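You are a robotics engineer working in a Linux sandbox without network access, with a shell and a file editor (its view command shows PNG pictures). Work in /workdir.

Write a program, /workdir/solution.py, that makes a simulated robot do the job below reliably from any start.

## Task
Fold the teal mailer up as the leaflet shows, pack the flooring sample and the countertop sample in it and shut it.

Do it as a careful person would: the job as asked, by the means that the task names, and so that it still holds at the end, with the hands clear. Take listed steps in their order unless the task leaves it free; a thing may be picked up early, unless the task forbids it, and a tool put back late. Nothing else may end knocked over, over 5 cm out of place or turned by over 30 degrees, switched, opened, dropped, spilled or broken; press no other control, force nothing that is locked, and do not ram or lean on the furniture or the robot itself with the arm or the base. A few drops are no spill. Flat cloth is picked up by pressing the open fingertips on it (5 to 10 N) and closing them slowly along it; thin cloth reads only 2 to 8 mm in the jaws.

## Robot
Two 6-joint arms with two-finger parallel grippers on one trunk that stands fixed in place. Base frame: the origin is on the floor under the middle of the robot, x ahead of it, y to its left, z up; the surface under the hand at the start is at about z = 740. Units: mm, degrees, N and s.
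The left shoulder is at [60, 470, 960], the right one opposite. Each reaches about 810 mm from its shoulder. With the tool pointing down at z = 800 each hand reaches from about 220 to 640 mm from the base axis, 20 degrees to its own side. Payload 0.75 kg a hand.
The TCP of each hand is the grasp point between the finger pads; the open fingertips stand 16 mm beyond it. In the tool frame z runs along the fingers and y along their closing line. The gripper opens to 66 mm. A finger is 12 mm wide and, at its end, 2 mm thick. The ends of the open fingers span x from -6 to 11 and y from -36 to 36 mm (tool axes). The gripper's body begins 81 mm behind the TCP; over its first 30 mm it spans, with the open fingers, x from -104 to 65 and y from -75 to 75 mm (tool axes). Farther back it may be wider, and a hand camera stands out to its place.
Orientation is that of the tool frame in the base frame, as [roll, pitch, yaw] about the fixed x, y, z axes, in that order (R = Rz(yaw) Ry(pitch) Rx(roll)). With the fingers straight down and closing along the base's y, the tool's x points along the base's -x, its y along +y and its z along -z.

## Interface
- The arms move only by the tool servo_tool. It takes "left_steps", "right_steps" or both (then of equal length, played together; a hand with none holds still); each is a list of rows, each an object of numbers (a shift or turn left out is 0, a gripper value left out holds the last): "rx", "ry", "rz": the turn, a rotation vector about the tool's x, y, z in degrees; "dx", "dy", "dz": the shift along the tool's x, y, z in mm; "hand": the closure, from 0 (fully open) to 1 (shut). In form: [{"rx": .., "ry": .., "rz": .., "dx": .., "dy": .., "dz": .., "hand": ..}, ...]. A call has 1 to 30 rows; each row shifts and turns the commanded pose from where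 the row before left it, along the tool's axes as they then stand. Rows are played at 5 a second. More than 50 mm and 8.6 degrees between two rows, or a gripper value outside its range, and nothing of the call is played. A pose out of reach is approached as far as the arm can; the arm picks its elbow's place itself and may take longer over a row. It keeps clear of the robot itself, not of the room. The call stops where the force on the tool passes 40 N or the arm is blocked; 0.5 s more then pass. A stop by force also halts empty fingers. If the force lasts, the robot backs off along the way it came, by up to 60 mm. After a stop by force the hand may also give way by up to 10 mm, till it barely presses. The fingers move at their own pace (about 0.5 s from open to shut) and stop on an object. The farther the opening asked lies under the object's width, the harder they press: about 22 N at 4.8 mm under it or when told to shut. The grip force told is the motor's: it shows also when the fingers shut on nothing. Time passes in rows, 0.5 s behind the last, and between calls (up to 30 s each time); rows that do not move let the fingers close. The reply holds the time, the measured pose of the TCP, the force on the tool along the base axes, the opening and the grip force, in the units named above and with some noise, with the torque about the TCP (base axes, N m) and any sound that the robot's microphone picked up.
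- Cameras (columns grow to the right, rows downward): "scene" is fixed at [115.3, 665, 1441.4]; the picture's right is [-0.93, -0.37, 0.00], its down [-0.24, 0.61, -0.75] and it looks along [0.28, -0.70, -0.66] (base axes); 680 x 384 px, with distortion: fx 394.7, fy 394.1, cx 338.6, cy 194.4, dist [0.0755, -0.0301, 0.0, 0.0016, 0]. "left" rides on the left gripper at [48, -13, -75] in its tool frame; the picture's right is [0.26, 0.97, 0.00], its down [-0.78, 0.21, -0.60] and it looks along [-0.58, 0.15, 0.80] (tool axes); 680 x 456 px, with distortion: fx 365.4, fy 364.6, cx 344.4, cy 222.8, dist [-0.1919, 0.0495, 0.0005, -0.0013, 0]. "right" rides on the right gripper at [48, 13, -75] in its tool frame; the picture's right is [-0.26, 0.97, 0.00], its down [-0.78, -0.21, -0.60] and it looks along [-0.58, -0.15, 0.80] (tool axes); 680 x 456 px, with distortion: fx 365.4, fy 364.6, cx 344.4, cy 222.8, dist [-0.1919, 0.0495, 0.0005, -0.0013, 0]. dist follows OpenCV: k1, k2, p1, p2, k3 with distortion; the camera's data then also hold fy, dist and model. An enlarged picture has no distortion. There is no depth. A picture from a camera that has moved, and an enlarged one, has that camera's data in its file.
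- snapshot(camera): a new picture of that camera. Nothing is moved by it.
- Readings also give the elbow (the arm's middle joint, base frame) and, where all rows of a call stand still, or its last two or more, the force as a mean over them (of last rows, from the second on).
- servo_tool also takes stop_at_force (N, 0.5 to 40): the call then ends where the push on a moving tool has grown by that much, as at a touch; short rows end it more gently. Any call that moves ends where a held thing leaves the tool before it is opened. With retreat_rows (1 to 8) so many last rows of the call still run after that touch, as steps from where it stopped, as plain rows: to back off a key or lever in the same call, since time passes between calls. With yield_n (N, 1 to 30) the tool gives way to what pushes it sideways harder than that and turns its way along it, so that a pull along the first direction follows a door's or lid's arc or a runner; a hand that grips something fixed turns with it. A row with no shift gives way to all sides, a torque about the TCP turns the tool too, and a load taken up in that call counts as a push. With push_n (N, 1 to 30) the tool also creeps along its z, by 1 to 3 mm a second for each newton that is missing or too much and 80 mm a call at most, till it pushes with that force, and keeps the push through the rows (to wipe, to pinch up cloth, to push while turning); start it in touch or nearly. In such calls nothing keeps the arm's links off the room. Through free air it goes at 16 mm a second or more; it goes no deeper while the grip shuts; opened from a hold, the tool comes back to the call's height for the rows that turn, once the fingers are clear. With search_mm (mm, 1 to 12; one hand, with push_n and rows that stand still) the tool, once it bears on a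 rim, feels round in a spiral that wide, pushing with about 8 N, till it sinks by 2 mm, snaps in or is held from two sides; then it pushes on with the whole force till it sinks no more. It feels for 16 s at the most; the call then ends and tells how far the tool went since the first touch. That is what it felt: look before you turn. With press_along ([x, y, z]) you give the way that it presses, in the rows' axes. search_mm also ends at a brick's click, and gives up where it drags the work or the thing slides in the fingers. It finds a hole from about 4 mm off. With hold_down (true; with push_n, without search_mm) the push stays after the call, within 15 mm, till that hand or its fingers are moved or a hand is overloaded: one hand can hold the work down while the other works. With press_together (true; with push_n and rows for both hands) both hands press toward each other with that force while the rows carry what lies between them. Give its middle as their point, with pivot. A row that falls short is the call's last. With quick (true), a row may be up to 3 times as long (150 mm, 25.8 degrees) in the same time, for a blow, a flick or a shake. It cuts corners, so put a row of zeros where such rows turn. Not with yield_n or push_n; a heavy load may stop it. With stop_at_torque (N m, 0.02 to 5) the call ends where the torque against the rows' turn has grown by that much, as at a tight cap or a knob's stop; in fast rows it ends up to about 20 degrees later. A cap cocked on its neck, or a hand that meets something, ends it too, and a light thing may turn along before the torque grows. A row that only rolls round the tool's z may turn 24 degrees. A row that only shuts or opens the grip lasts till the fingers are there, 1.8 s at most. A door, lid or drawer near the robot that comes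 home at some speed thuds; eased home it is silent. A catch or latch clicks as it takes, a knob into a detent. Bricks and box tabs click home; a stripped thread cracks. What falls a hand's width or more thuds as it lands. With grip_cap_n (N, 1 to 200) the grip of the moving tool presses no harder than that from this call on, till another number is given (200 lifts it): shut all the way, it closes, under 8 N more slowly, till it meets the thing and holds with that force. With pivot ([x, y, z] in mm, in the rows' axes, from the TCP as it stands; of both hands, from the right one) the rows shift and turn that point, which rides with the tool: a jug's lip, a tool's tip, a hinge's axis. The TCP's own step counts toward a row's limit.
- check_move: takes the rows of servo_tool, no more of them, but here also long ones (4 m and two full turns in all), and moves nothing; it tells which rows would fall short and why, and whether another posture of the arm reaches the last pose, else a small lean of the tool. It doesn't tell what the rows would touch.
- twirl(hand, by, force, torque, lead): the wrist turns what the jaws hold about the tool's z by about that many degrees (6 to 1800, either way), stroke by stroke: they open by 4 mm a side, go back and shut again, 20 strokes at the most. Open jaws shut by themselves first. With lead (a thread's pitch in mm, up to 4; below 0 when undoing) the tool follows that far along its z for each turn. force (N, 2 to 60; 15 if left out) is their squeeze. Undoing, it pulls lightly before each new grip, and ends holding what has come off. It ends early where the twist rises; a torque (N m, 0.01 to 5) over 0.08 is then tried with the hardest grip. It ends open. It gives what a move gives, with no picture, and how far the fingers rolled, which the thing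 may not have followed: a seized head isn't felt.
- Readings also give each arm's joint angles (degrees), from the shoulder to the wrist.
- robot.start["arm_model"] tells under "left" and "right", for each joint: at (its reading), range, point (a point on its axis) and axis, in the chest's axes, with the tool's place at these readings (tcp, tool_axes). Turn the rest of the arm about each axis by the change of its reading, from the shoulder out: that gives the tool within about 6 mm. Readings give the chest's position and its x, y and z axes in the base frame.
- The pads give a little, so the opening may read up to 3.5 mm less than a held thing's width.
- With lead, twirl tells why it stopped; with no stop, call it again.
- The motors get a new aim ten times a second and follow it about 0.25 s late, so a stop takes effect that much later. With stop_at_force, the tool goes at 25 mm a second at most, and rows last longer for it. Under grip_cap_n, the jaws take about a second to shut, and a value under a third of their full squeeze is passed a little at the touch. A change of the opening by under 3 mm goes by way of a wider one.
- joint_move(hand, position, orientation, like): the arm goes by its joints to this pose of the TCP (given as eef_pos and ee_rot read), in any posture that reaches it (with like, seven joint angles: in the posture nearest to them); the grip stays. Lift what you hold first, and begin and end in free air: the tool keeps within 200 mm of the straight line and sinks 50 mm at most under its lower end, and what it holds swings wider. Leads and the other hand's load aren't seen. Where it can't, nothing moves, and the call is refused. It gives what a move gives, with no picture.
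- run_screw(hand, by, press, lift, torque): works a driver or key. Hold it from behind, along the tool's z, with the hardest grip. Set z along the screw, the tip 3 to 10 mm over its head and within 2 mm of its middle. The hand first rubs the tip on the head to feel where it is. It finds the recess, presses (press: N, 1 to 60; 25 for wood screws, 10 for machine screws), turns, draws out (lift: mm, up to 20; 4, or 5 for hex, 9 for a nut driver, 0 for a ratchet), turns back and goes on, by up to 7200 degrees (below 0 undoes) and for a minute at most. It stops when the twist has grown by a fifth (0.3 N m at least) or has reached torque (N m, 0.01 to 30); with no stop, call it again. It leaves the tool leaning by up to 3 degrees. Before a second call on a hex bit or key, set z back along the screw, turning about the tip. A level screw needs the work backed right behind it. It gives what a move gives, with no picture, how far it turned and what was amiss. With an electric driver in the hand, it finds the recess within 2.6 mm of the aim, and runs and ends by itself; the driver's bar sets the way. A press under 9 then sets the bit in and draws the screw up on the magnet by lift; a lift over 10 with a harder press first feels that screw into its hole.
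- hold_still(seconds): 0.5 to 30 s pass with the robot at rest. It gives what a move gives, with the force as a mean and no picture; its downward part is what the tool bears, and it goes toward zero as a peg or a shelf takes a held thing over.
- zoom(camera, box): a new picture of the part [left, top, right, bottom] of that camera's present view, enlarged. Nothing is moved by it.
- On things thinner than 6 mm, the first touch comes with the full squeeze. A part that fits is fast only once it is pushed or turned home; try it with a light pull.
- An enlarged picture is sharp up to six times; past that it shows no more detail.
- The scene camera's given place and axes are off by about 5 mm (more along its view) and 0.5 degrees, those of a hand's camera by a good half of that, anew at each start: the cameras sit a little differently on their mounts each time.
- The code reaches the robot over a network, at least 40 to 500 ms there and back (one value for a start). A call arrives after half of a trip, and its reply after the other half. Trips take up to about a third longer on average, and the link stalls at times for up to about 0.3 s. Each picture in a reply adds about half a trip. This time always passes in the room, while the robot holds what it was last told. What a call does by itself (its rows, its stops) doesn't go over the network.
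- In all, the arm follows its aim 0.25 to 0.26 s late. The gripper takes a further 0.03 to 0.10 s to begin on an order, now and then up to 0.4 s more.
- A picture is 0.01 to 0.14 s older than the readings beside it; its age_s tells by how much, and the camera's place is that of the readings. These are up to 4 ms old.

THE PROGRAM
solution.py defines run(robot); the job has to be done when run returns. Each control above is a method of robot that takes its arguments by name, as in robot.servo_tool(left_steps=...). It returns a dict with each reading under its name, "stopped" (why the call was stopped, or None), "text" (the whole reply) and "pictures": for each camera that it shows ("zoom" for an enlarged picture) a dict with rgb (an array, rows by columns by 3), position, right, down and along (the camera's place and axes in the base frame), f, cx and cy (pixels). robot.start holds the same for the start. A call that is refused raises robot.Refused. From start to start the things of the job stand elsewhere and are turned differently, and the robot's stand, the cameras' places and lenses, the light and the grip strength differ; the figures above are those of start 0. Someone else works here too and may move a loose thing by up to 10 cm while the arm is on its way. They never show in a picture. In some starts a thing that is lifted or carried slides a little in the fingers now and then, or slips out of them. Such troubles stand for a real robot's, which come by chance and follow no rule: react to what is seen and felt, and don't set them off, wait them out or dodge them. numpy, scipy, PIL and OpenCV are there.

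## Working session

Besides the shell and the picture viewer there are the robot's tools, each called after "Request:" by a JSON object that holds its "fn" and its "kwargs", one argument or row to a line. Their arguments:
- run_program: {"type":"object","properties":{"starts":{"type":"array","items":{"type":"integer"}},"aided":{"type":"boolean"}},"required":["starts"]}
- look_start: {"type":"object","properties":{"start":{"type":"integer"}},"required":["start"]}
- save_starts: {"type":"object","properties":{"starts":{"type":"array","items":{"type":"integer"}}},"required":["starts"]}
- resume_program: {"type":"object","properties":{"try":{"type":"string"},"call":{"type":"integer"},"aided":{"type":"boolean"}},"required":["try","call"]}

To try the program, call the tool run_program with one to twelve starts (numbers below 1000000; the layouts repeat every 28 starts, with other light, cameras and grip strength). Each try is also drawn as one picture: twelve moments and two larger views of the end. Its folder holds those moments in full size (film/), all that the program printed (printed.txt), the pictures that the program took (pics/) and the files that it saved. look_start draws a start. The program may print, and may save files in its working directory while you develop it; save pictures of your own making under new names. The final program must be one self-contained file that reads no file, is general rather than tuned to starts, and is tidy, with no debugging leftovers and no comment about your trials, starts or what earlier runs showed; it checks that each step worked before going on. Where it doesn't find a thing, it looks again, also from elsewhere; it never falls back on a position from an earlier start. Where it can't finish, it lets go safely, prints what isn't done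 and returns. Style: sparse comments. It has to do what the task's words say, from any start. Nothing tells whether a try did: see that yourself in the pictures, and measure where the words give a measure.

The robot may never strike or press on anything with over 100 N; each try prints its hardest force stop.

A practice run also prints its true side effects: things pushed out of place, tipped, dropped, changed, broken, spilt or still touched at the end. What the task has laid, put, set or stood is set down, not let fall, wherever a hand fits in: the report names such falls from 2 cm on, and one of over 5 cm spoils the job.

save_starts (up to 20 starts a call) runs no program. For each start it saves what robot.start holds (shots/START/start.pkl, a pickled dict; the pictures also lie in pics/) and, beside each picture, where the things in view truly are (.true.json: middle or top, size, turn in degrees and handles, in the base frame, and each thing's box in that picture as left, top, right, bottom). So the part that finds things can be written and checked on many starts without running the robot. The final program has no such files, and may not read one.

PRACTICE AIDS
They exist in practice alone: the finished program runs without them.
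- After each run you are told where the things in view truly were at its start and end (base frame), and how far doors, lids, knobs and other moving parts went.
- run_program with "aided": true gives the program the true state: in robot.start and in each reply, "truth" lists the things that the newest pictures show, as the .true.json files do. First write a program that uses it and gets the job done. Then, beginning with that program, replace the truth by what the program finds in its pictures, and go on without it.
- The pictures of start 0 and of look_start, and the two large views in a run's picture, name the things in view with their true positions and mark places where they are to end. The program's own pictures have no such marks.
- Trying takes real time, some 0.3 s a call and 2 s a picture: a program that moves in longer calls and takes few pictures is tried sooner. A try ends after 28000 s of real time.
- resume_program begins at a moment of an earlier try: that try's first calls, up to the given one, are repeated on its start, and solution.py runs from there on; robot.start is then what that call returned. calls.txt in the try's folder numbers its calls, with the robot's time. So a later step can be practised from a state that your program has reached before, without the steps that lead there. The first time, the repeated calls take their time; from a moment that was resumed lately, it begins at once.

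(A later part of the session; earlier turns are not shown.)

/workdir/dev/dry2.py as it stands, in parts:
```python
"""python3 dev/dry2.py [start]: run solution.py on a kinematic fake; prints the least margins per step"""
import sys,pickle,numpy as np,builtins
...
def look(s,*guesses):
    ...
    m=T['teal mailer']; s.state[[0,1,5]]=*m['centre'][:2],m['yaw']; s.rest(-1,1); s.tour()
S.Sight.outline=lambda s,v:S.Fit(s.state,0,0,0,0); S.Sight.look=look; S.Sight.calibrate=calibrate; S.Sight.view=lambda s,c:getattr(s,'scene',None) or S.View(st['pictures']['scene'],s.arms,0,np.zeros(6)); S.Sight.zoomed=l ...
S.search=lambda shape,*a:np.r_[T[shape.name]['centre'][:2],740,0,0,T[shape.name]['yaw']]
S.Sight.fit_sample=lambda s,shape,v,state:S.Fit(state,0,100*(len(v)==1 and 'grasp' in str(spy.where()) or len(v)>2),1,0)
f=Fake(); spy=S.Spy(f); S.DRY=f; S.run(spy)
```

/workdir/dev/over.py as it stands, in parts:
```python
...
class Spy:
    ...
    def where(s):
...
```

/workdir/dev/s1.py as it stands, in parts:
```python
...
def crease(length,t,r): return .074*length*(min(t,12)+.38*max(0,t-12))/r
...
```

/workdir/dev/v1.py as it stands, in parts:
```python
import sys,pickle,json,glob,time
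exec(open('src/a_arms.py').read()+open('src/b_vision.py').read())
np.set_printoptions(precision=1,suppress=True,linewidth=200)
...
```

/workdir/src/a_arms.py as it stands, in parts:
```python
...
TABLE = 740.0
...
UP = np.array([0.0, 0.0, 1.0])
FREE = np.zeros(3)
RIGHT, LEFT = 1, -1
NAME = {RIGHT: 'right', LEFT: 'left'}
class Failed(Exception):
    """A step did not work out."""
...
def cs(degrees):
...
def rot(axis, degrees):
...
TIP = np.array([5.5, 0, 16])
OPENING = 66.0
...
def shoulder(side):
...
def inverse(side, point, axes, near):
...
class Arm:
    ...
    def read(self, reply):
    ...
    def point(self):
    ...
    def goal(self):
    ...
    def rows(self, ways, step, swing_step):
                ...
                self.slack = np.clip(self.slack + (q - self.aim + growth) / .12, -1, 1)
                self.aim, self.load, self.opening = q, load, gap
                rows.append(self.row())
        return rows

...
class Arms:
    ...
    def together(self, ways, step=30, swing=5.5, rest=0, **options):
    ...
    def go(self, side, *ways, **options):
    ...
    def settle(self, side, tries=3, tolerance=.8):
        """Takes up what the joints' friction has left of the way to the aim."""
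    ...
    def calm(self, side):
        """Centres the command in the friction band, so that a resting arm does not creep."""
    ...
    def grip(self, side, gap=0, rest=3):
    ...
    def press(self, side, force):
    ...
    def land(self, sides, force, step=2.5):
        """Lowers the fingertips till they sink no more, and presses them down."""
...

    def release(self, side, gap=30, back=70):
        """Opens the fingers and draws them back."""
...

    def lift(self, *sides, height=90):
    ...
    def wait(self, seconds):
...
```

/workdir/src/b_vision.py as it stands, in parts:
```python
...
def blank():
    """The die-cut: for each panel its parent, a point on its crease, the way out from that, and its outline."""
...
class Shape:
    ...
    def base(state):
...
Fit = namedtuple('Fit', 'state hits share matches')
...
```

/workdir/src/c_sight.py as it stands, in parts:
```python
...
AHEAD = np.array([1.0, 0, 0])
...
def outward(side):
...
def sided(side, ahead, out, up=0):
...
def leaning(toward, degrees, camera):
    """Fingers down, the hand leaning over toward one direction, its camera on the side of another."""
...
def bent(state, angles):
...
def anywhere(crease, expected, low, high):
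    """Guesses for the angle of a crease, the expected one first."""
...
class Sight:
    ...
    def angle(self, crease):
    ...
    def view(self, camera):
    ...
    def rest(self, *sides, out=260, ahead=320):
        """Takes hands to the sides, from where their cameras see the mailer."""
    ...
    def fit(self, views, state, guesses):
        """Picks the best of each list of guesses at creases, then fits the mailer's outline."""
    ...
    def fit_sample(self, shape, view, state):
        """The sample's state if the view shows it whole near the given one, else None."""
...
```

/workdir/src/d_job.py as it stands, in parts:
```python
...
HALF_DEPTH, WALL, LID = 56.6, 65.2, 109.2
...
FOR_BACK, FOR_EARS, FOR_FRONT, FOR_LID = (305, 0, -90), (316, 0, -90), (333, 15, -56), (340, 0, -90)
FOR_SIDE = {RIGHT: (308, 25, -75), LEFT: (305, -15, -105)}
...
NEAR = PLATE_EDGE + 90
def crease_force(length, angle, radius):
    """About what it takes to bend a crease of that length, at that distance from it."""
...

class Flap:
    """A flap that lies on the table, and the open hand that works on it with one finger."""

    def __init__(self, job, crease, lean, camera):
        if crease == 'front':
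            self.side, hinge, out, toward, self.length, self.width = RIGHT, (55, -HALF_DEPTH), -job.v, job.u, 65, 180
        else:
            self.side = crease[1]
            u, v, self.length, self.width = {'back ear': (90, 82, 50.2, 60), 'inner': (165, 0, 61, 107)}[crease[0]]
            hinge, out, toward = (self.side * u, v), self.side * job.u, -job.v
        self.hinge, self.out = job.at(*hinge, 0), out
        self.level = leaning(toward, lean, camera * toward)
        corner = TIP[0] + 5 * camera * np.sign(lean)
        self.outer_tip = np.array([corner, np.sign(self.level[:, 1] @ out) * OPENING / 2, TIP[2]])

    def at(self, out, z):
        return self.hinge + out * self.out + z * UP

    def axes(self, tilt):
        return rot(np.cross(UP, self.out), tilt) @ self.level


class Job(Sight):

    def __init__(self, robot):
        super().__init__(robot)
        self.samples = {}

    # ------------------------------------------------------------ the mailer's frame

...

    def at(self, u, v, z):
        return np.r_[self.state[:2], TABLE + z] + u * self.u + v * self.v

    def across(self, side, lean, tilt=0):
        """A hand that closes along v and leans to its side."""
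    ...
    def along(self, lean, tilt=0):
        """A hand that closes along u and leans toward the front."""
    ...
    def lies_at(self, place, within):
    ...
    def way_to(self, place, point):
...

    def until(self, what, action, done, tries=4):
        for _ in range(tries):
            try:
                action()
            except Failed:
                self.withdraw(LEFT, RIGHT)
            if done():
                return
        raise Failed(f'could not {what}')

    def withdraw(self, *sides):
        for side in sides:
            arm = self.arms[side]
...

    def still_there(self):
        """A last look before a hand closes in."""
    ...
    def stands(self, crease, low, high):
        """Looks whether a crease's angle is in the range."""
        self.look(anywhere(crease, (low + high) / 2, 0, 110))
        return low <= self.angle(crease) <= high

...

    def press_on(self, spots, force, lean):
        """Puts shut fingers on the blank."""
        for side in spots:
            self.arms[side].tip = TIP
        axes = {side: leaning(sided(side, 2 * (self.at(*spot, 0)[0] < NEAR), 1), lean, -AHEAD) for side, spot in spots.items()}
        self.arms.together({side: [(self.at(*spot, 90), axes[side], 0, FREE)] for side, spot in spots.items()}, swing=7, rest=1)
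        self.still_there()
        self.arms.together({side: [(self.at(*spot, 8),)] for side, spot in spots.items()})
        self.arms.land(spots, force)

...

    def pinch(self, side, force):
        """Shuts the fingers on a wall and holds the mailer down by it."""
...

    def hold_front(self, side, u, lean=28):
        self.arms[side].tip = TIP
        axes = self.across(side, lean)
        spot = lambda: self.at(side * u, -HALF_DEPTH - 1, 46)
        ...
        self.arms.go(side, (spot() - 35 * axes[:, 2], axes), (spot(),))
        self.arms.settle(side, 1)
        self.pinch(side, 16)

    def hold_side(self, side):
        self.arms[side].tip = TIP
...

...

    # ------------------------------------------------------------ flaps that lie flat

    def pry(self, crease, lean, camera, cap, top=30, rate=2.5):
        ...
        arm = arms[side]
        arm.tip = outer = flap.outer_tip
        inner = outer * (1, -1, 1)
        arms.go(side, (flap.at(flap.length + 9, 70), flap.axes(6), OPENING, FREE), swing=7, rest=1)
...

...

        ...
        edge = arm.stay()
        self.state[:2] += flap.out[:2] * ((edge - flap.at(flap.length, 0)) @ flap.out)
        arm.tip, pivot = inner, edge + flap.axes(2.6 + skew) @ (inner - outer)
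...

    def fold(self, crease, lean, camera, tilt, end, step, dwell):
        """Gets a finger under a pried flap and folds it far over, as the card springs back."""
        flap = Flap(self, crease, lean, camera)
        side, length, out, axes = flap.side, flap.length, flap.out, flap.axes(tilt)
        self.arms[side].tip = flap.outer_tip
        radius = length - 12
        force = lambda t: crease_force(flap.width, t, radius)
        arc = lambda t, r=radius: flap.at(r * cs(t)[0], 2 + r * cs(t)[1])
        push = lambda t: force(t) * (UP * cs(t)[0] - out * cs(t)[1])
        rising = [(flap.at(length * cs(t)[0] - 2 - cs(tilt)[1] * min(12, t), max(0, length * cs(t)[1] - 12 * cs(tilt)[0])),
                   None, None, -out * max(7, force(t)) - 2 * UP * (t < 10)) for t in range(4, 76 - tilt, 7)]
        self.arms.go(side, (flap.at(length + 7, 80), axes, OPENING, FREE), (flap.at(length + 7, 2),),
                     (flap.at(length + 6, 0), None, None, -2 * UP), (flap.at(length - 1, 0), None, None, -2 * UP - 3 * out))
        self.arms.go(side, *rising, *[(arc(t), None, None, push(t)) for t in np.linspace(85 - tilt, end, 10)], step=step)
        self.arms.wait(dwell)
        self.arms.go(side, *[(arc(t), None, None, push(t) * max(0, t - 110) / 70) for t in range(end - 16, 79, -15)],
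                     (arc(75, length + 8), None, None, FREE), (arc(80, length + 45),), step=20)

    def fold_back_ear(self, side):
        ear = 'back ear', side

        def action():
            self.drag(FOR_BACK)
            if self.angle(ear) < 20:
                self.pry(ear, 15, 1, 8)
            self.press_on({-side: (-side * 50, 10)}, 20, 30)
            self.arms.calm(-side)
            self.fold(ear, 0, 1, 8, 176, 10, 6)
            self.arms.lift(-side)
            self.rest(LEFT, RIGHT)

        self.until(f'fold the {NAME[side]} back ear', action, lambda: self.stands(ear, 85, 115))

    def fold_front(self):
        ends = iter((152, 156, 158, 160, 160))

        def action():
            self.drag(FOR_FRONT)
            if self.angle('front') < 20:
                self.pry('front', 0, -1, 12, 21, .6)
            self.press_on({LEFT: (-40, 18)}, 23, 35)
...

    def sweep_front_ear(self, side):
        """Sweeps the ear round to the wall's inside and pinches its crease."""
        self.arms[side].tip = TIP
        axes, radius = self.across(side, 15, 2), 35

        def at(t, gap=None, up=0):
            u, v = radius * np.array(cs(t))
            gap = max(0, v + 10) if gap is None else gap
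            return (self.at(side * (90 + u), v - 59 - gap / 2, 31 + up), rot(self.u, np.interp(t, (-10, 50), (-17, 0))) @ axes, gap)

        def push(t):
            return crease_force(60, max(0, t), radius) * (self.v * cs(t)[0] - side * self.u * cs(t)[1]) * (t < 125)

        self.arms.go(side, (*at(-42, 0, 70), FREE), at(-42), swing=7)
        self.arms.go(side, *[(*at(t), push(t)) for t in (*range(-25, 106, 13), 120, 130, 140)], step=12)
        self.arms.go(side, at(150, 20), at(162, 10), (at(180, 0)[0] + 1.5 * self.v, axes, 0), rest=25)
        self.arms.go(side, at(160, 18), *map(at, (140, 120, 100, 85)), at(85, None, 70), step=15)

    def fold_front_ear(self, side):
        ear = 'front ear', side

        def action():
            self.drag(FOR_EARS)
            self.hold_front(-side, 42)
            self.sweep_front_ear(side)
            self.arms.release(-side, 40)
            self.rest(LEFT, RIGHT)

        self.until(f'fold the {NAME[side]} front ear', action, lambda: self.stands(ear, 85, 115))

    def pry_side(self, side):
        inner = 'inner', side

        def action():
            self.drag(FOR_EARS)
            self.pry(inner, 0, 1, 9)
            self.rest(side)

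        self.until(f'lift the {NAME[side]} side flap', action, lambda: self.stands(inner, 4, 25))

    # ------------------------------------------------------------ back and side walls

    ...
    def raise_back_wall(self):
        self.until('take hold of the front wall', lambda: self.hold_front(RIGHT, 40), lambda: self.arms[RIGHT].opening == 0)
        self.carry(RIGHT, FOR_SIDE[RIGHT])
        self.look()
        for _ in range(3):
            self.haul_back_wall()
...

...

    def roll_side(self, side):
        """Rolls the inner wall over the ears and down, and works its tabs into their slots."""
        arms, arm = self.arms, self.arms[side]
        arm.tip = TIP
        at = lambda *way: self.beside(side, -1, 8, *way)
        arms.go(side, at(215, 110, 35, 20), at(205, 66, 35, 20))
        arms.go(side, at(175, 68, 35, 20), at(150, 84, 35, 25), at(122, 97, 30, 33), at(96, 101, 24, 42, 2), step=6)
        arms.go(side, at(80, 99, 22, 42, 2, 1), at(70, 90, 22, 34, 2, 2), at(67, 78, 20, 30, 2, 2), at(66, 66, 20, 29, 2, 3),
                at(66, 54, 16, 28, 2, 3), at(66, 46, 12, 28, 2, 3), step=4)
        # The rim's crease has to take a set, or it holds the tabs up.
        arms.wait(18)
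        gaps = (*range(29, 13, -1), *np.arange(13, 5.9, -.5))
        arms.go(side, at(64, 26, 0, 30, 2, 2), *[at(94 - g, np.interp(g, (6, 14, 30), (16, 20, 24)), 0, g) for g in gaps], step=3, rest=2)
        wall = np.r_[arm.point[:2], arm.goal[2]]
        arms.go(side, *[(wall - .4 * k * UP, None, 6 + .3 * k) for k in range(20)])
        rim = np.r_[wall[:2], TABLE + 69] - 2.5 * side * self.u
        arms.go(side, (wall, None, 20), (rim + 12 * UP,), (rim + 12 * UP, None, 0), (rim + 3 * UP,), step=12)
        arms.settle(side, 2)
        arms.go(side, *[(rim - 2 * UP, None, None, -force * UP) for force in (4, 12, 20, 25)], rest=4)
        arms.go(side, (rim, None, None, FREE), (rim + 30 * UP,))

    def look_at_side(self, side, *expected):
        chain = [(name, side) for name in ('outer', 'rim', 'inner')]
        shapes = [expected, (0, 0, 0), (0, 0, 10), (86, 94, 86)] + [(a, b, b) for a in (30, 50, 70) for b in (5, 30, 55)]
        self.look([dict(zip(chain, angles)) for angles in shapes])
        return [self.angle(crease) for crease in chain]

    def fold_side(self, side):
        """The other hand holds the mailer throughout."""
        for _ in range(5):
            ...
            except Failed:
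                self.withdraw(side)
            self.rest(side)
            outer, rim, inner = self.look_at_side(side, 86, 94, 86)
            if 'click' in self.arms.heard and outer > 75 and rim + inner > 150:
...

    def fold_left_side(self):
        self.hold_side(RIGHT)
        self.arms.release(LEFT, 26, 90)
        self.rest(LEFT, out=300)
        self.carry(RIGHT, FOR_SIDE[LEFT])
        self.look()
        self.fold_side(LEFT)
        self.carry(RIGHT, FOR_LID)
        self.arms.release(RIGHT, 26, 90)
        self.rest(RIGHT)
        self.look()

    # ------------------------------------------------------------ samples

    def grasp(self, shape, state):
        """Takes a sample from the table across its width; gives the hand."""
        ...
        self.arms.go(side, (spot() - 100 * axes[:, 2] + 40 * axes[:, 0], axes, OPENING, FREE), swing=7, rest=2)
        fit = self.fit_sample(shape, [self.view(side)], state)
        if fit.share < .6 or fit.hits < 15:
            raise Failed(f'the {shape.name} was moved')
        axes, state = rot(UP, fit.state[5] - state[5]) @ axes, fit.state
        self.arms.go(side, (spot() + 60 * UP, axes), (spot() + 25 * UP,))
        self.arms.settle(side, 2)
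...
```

```bash
cd /workdir; cp -r src /tmp/src_078; python3 - <<'E'
import re
def sub(f,old,new,count=1):
    s=open(f).read(); assert s.count(old)>=1,(f,old); assert count!=1 or s.count(old)==1,('many',old); open(f,'w').write(s.replace(old,new))
def between(f,a,b,new):
    s=open(f).read(); i=s.index(a); j=s.index(b,i); open(f,'w').write(s[:i]+new+s[j:])
A='src/a_arms.py'; D='src/d_job.py'
sub(A,"""                self.aim, self.load, self.opening = q, load, gap
""","""                self.bias = self.bias * np.exp(-np.abs(q - self.aim).max() / 8)
                self.aim, self.load, self.opening = q, load, gap
""")
sub(A,'''    def release(self''','''    def skim(self, side, end, height=1.4):
        """Moves a fingertip along just over the table, where it would stick if it touched."""
        arm, extra = self[side], 0
        spots = list(np.linspace(arm.goal, end, 7))
        for _ in range(20):
            self.go(side, (np.r_[spots[0][:2], TABLE + height + extra], None, None, FREE))
            missing = TABLE + height - arm.point[2]
            extra += .7 * missing
            if abs(missing) < .9:
                spots.pop(0)
            if not spots:
                break

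    def release(self''')

between(D,'class Flap:','class Job','''class Flap:
    """A flap that lies on the table, and the open hand that works on it with one finger."""

    def __init__(self, job, crease, lean, camera):
        self.job, self.lean, self.camera = job, lean, camera
        if crease == 'front':
            self.side, self.hinge, self.length, self.width = RIGHT, (55, -HALF_DEPTH), 65, 180
            self.ways = (0, -1), (1, 0)
        else:
            self.side = crease[1]
            u, v, self.length, self.width = {'back ear': (90, 82, 50.2, 60), 'inner': (165, 0, 61, 107)}[crease[0]]
            self.hinge, self.ways = (self.side * u, v), ((self.side, 0), (0, -1))
        corner = TIP[0] + 5 * camera * np.sign(lean)
        self.outer_tip = np.array([corner, np.sign(self.axes(0)[:, 1] @ self.out) * OPENING / 2, TIP[2]])

    @property
    def out(self):
        return self.job.way(*self.ways[0])

    def at(self, out, z):
        return self.job.at(*self.hinge, z) + out * self.out

    def axes(self, tilt):
        toward = self.job.way(*self.ways[1])
        return rot(np.cross(UP, self.out), tilt) @ leaning(toward, self.lean, self.camera * toward)


''')
sub(D,'''    def at(self, u, v, z):
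        return np.r_[self.state[:2], TABLE + z] + u * self.u + v * self.v
''','''    def way(self, u, v):
        return u * self.u + v * self.v

    def at(self, u, v, z):
        return np.r_[self.state[:2], TABLE + z] + self.way(u, v)
''')
between(D,'    def until(','    def withdraw','''    def until(self, what, action, done, tries=4):
        for _ in range(tries):
            try:
                action()
            except Failed:
                self.withdraw(LEFT, RIGHT)
                self.look()
            if done():
                return
        raise Failed(f'could not {what}')

''')
between(D,'    def press_on(','    def pinch(','''    def press_on(self, spots, axes, force):
        """Puts shut fingers on the blank."""
        for side in spots:
            self.arms[side].tip = TIP
        self.arms.together({side: [(self.at(*spot, 90), axes[side], 0, FREE)] for side, spot in spots.items()}, swing=7, rest=1)
        self.still_there()
        self.arms.together({side: [(self.at(*spot, 8),)] for side, spot in spots.items()})
        self.arms.land(spots, force)

    def hold_floor(self, side, spot, axes, force):
        self.press_on({side: spot}, {side: axes}, force)
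        self.arms.calm(side)

    def drag(self, place):
        """Slides the flat blank on the table with a finger on each side flap."""
        def awkward(side, spot):
            points = [self.at(*spot, 0), self.way_to(place, self.at(*spot, 0))[-1][0]]
            reach = max(np.linalg.norm((p + 55 * outward(side) - shoulder(side))[:2]) for p in points)
            return max(0, reach - 510) / 30 + max(0, 290 - min(p[0] for p in points)) / 20 + abs(spot[0]) / 300

        def pushing(side):
            start = self.arms[side].point
            points = [p for p, _ in self.way_to(place, start)]
            end = points[-1] + .12 * (points[-1] - start)
            force = 5 * (end - start) / max(10, np.linalg.norm(end - start)) - 12 * UP
            return [(p, None, None, force) for p in (*points, end)]

        spots = {side: min(((side * u, v) for u in (125, 195) for v in (40, 0, -35)), key=lambda s: awkward(side, s))
                 for side in NAME}
        self.press_on(spots, {side: leaning(sided(side, 2 * (self.at(*spot, 0)[0] < NEAR), 1), 15, -AHEAD)
                              for side, spot in spots.items()}, 10)
        self.arms.together({side: pushing(side) for side in NAME}, step=10)
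        self.state[[0, 1, 5]] = place
        self.arms.lift(LEFT, RIGHT)

    def bring(self, place, within=14):
        """Slides the mailer to a place, by a wall or an ear if one stands."""
        def slide():
            ears = [side for side in (LEFT, RIGHT) if self.angle(('back ear', side)) > 80]
            if not ears:
                self.drag(place)
            else:
                side = ears[0]
                self.hold_upright(side, *((90, 5) if self.angle(('outer', side)) > 80 else (85, 85)))
                self.carry(side, place)
                self.arms.release(side, 30, 90)
            self.rest(LEFT, RIGHT)
            self.look()

        if not self.lies_at(place, within):
            self.until('slide the mailer', slide, lambda: self.lies_at(place, within), 6)

''')
between(D,'    def pinch(','    def hold_front','')
sub(D,'''        self.arms.settle(side, 1)
        self.pinch(side, 16)
''','''        self.arms.settle(side, 1)
        self.arms.grip(side)
        self.arms.press(side, 16)
''')
sub(D,'''    def hold_front(self, side, u, lean=28):
''','''    def hold_front(self, side, u, lean=28):
        """Pinches the front wall and holds the mailer down by it."""
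''')
between(D,'    def hold_side(','    # ------------------------------------------------------------ flaps that','''    def hold_upright(self, side, u, v):
        """Pinches a side wall or a back ear."""
        self.arms[side].tip = TIP
        self.arms.go(side, (self.at(side * u, v, 95), self.along(8, -side * 2), 30, FREE), swing=7, rest=1)
        self.still_there()
        self.arms.go(side, (self.at(side * u, v, 75), self.along(8, -side * 2)), (self.at(side * u, v, 28),), step=15)
        self.arms.settle(side, 2)
        self.arms.grip(side)

    def carry(self, side, place):
        """Slides the mailer with the hand that holds it."""
        arm = self.arms[side]
        self.arms.go(side, *[(p + UP, spin @ arm.axes, None, FREE) for p, spin in self.way_to(place, arm.goal)], step=8, swing=3)
        self.arms.settle(side)
        self.state[[0, 1, 5]] = place

''')
# pry
sub(D,'''        self.still_there()
        flap = Flap(self, crease, lean, camera)
''','''        self.still_there()
''')
between(D,"        arm.tip = outer\n        arms.go(side, (edge, flap.axes(6 + skew)","        self.state[:2] += flap.out",'''        # The outer finger nudges the blank, so that it is right at the edge.
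        arm.tip = outer
        arms.go(side, (edge + 2 * UP, flap.axes(6 + skew), None, FREE))
        arms.skim(side, flap.at(flap.length - 4, 0))
        arms.land([side], 12, 1.5)
        edge = arm.point
        if edge[2] > TABLE + 1.8:
            raise Failed('the finger got on top of the flap')
''')
between(D,'    def fold(self','    def sweep_front_ear','''    def fold(self, crease, lean, camera, tilt, end, step, dwell):
        """Gets a finger under a pried flap and folds it far over, as the card springs back."""
        flap = Flap(self, crease, lean, camera)
        side, length = flap.side, flap.length
        self.arms[side].tip = flap.outer_tip
        radius = length - 12
        force = lambda t: crease_force(flap.width, t, radius)
        arc = lambda t, r=radius: flap.at(r * cs(t)[0], 2 + r * cs(t)[1])
        push = lambda t: force(t) * (UP * cs(t)[0] - flap.out * cs(t)[1])
        over = lambda *span: [(arc(t), None, None, push(t)) for t in np.linspace(*span)]
        rising = [(flap.at(length * cs(t)[0] - 2 - cs(tilt)[1] * min(12, t), max(0, length * cs(t)[1] - 12 * cs(tilt)[0])),
                   None, None, -flap.out * max(7, force(t)) - 2 * UP * (t < 10)) for t in range(4, 76 - tilt, 7)]
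        self.arms.go(side, (flap.at(length + 7, 80), flap.axes(tilt), OPENING, FREE), (flap.at(length + 7, 2),),
                     (flap.at(length + 6, 0), None, None, -2 * UP), (flap.at(length - 1, 0), None, None, -2 * UP - 3 * flap.out))
        self.arms.go(side, *rising, *over(85 - tilt, 120, 6), step=step)
        if not self.stands(crease, 100, 140):
            raise Failed('the finger missed the flap')
        self.arms.go(side, *over(125, end, 6), step=step)
        self.arms.settle(side, 2)
        self.arms.wait(dwell)
        self.arms.go(side, *[(arc(t), None, None, push(t) * max(0, t - 110) / 70) for t in np.arange(end - 16, 79, -15)],
                     (arc(75, length + 8), None, None, FREE), (arc(80, length + 45),), step=20)

    def fold_back_ear(self, side):
        ear = 'back ear', side

        def action():
            self.bring(FOR_BACK, 24)
            if self.angle(ear) < 20:
                self.pry(ear, 15, 1, 8)
            self.hold_floor(-side, (-side * 50, 10), leaning(outward(-side), 30, -AHEAD), 20)
            self.fold(ear, 0, 1, 8, 174, 10, 6)
            self.arms.lift(-side)
            self.rest(LEFT, RIGHT)

        self.until(f'fold the {NAME[side]} back ear', action, lambda: self.stands(ear, 85, 115), 5)

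    def fold_front(self):
        """The wall has to end just short of upright, so that the side walls' rims pass inside it."""
        end = 145

        def action():
            nonlocal end
            self.bring(FOR_FRONT)
            if self.angle('front') < 20:
                self.pry('front', 0, -1, 12, 21, .6)
            elif self.angle('front') > 70:
                end += (87 - self.angle('front')) / .65
            self.hold_floor(LEFT, (-40, 22), leaning(-self.u, 35, -self.v), 23)
            self.fold('front', 5, -1, 12, min(end, 160), 2.5, 10)
            self.arms.lift(LEFT)
            self.rest(LEFT, RIGHT)

        self.until('fold the front wall', action, lambda: self.stands('front', 83.5, 100), 6)

''')
sub(D,"self.look(anywhere(crease, (low + high) / 2, 0, 110))","self.look(anywhere(crease, (low + high) / 2, 0, int(max(high, 110))))")
between(D,'    def sweep_front_ear','    # ------------------------------------------------------------ back and side','''    def sweep_front_ear(self, side):
        """Sweeps the ear round to the wall's inside and pinches its crease."""
        self.arms[side].tip = TIP
        axes, radius = self.across(side, 15, 2), 36

        def at(t, gap=None, up=0):
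            u, v = radius * np.array(cs(t))
            gap = max(0, v + 10) if gap is None else gap
            return (self.at(side * (90 + u), v - 59 - gap / 2, np.interp(t, (20, 70), (48, 40)) + up),
                    rot(self.u, np.interp(t, (-10, 50), (-17, 0))) @ axes, gap)

        def push(t):
            return crease_force(60, max(0, t), radius) * self.way(-side * cs(t)[1], cs(t)[0]) * (t < 125)

        self.arms.go(side, (*at(-52, 0, 55), FREE), at(-52), swing=7)
        self.arms.go(side, *[(*at(t), push(t)) for t in (*range(-38, 106, 13), 120, 130, 140)], step=12)
        self.arms.go(side, at(150, 20), at(162, 10), (at(180, 0)[0] + 1.5 * self.v, axes, 0), rest=25)
        if self.arms[side].gap > 4:
            self.state = bent(self.state, {('front ear', side): 100})
        self.arms.go(side, at(160, 18), *map(at, (140, 120, 100, 85)), at(85, None, 60), step=15)

    def fold_front_ear(self, side):
        def action():
            self.bring(FOR_EARS)
            self.hold_front(-side, 42)
            self.sweep_front_ear(side)
            self.arms.release(-side, 40)
            self.rest(LEFT, RIGHT)
            self.look()

        self.until(f'fold the {NAME[side]} front ear', action, lambda: self.angle(('front ear', side)) > 80)

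    def pry_side(self, side):
        inner = 'inner', side

        def action():
            self.bring(FOR_EARS, 24)
            self.pry(inner, 0, 1, 9)
            self.rest(side)

        self.until(f'lift the {NAME[side]} side flap', action, lambda: self.stands(inner, 4, 25), 5)

''')
sub(D,'''        self.carry(RIGHT, FOR_SIDE[RIGHT])
''','''        self.carry(RIGHT, FOR_SIDE[RIGHT])
        self.arms.press(RIGHT, 16)
''')
between(D,'    def roll_side','    def look_at_side','''    def roll_side(self, side):
        """Rolls the inner wall over the ears and down, and works its tabs into their slots."""
        arms, arm = self.arms, self.arms[side]
        arm.tip = TIP
        at = lambda *way: self.beside(side, -1, 8, *way)
        arms.go(side, at(215, 115, 45, OPENING), at(205, 66, 45, OPENING), swing=7)
        arms.go(side, *[at(u, z, 45, OPENING, 2 * (u < 100)) for u, z in ((175, 70), (150, 84), (128, 87), (88, 86), (65, 93), (49, 97))],
                step=6)
        arms.settle(side, 2)
        arms.go(side, at(66, 70, 33, 35.5, 2, 2), at(66, 58, 25, 32, 2, 3), at(66, 46, 12, 29, 2, 3), step=4, swing=2.5)
        # The rim's crease has to take a set, or it holds the tabs up.
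        arms.wait(18)
        arms.go(side, at(64, 26, 0, 30, 2, 2), at(64, 10, 0, 30), step=5)
        arms.settle(side, 2)
        for _ in range(3):
            gaps = (*range(29, 13, -1), *np.arange(13, 5.9, -.5))
            arms.go(side, *[at(94 - g, np.interp(g, (6, 30), (12, 10)), 0, g) for g in gaps], step=3, rest=2)
            wall = np.r_[arm.point[:2], arm.goal[2]]
            arms.go(side, *[(wall - .3 * k * UP, None, 6 + .3 * k) for k in range(20)])
            if 'click' in arms.heard:
                break
            arms.go(side, at(64, 10, 0, 30))
        rim = np.r_[wall[:2], TABLE + 69] - 2.5 * side * self.u
        arms.go(side, (wall, None, 20), (rim + 12 * UP,), (rim + 12 * UP, None, 0), (rim + 3 * UP,), step=12)
        arms.settle(side, 2)
        arms.go(side, *[(rim - 2 * UP, None, None, -force * UP) for force in (4, 10, 15, 19)], rest=4)
        arms.go(side, (rim, None, None, FREE), (rim + 30 * UP,))

''')
sub(D,'''        chain = [(name, side) for name in ('outer', 'rim', 'inner')]
''','''        self.arms[side].tip = TIP
        self.arms.go(side, (self.at(side * 115, -55, 150), self.along(0), OPENING, FREE), swing=7, rest=1)
        chain = [(name, side) for name in ('outer', 'rim', 'inner')]
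''')
sub(D,'''                self.withdraw(side)
            self.rest(side)
''','''                self.withdraw(side)
''')
between(D,'    def fold_left_side','    # ------------------------------------------------------------ samples','''    def fold_left_side(self):
        self.hold_upright(RIGHT, 90, 5)
        self.arms.release(LEFT, 26, 90)
        self.rest(LEFT, out=300)
        self.carry(RIGHT, FOR_SIDE[LEFT])
        self.arms.press(RIGHT, 16)
        self.look()
        self.fold_side(LEFT)
        self.rest(LEFT)
        self.carry(RIGHT, FOR_LID)
        self.arms.release(RIGHT, 26, 90)
        self.rest(RIGHT)
        self.look()

''')
sub(D,'''        fit = self.fit_sample(shape, [self.view(side)], state)
        if fit.share < .6 or fit.hits < 15:
            raise Failed(f'the {shape.name} was moved')
        axes, state = rot(UP, fit.state[5] - state[5]) @ axes, fit.state
''','''        seen = self.fit_sample(shape, self.view(side), state)
        if seen is None:
            raise Failed(f'the {shape.name} was moved')
        axes, state = rot(UP, seen[5] - state[5]) @ axes, seen
''')
# dry2
s=open('dev/dry2.py').read()
s=s.replace("S.Fit(s.state,0,0,0,0)","S.Fit(s.state,0,0,0)").replace("lambda s,shape,v,state:S.Fit(state,0,100*(len(v)==1 and 'grasp' in str(spy.where()) or len(v)>2),1,0)","lambda s,shape,v,state:state").replace("else 2.\n","else 6.\n")
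open('dev/dry2.py','w').write(s)
E
python3 dev/mk.py; python3 dev/dry2.py 4
```

```text
finding the mailer ..25 75s 
making room ..29 15s 
right back ear ..78 82s hands=26@fold:1075 rlim2=11@pry:1050
left back ear ..117 65s hands=26@fold:1075 llim2=11@pry:1050
front wall ..163 101s ldq=-33@press_on:937 lq5=0@press_on:937 llow=29@press_on:938 hands=30@fold:1072
right front ear ..180 55s rplate=11@sweep_front_ear:1124 lplate=10@hold_front:994
left front ear ..191 38s rplate=10@hold_front:994 lplate=11@sweep_front_ear:1124
prying the right side flap ..216 36s 
prying the left side flap ..241 36s 
back wall ..257 39s rplate=10@hold_front:994 lplate=9@raise_back_wall:1177 llim2=10@haul_back_wall:1162
leaning the lid back ..262 24s rreach=20@lean_lid_back:1196 lplate=11@lean_lid_back:1195
right side wall ..282 79s lplate=18@ease_back_wall:1185 hands=14@roll_side:1235
left side wall ..312 105s hands=15@roll_side:1235
packing the samples ..355 77s 
tuck flap ..364 36s 
right wing ..376 41s 
left wing ..388 41s 
shutting the lid ..397 33s rreach=20@push_lid_shut:1465
real 14 t 977
```

```bash
cd /workdir; cat > dev/w2.py <<'E'
exec(open('dev/base.py').read())
x,y,yaw=FOR_FRONT; u=np.array([*cs(yaw),0]); v=np.cross(UP,u)
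for su in (-40,-52):
 for lean in (20,25,30,35):
  for k in (0,.2,.4):
    o=[]
    for z in (90,45,0):
        ax=leaning(-u+k*v,lean,-v); p=np.array([x,y,740+z])+su*u+22*v-ax@TIP
        q=inverse(-1,p,ax,np.array([54,45,75,0,60,54.])); o.append(np.round(q[3:]))
    print(su,lean,k,*o)
E
python3 dev/w2.py
```

```text
-40 20 0 [-0. 34. 90.] [-0. 27. 90.] [-0. 20. 90.]
-40 20 0.2 [ 8. 34. 82.] [10. 28. 80.] [12. 22. 77.]
-40 20 0.4 [14. 37. 75.] [17. 30. 72.] [21. 24. 67.]
-40 25 0 [-0. 26. 90.] [-0. 19. 90.] [-0. 12. 90.]
-40 25 0.2 [13. 27. 76.] [17. 20. 72.] [24. 14. 64.]
-40 25 0.4 [22. 30. 67.] [27. 24. 60.] [36. 19. 51.]
-40 30 0 [-0. 17. 90.] [-0. 10. 90.] [-1.  4. 91.]
-40 30 0.2 [22. 20. 67.] [33. 13. 55.] [57.  9. 31.]
-40 30 0.4 [33. 25. 54.] [44. 19. 42.] [60. 15. 25.]
-40 35 0 [-0.  9. 90.] [-2.  2. 92.] [ 1. -5. 89.]
-40 35 0.2 [40. 13. 48.] [71.  9. 16.] [-67.  -9. 154.]
-40 35 0.4 [51. 21. 35.] [68. 17. 16.] [90. 16. -6.]
-52 20 0 [-0. 32. 90.] [-0. 25. 90.] [-0. 19. 90.]
-52 20 0.2 [ 8. 33. 81.] [10. 26. 79.] [13. 20. 76.]
-52 20 0.4 [15. 36. 74.] [18. 29. 71.] [22. 23. 66.]
-52 25 0 [-0. 24. 90.] [-0. 17. 90.] [-0. 10. 90.]
-52 25 0.2 [13. 26. 75.] [18. 19. 70.] [27. 13. 61.]
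-52 25 0.4 [23. 29. 65.] [29. 23. 58.] [39. 18. 48.]
-52 30 0 [-0. 16. 90.] [-0.  9. 90.] [-1.  2. 91.]
-52 30 0.2 [23. 19. 65.] [36. 12. 51.] [67.  8. 21.]
-52 30 0.4 [35. 24. 52.] [47. 18. 39.] [66. 15. 20.]
-52 35 0 [-0.  8. 90.] [-11.   0. 101.] [ 0. -7. 90.]
-52 35 0.2 [44. 12. 44.] [80.  9.  7.] [-59. -10. 145.]
-52 35 0.4 [53. 20. 32.] [73. 17. 12.] [ 95.  16. -12.]
```

```bash
cd /workdir; sed -i 's/self.hold_floor(LEFT, (-40, 22), leaning(-self.u, 35, -self.v), 23)/self.hold_floor(LEFT, (-48, 22), leaning(-self.u, 24, -self.v), 23)/' src/d_job.py; python3 dev/mk.py; for s in 4 22 17 10; do python3 dev/dry2.py $s | grep -E "front wall|right back|making|pack"; done; ls shots
```

```text
making room ..29 15s 
right back ear ..78 82s hands=26@fold:1075 rlim2=11@pry:1050
front wall ..163 101s lq5=12@press_on:938 hands=21@fold:1072
packing the samples ..355 77s 
making room ..44 38s 
right back ear ..93 87s lplate=6@drag:962 hands=26@fold:1075 rlim2=11@pry:1050
front wall ..178 101s lq5=12@press_on:938 hands=21@fold:1072
packing the samples ..371 79s 
making room ..44 36s 
right back ear ..93 85s hands=26@fold:1075 rlim2=11@pry:1050
front wall ..178 101s lq5=12@press_on:938 hands=21@fold:1072
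packing the samples ..370 77s 
making room ..44 35s 
right back ear ..93 85s hands=26@fold:1075 rlim2=11@pry:1050
front wall ..178 101s lq5=12@press_on:938 hands=21@fold:1072
packing the samples ..370 77s 
0
1
10
11
12
13
14
15
16
17
18
19
2
20
21
22
23
24
25
26
27
3
4
5
6
7
8
9
```

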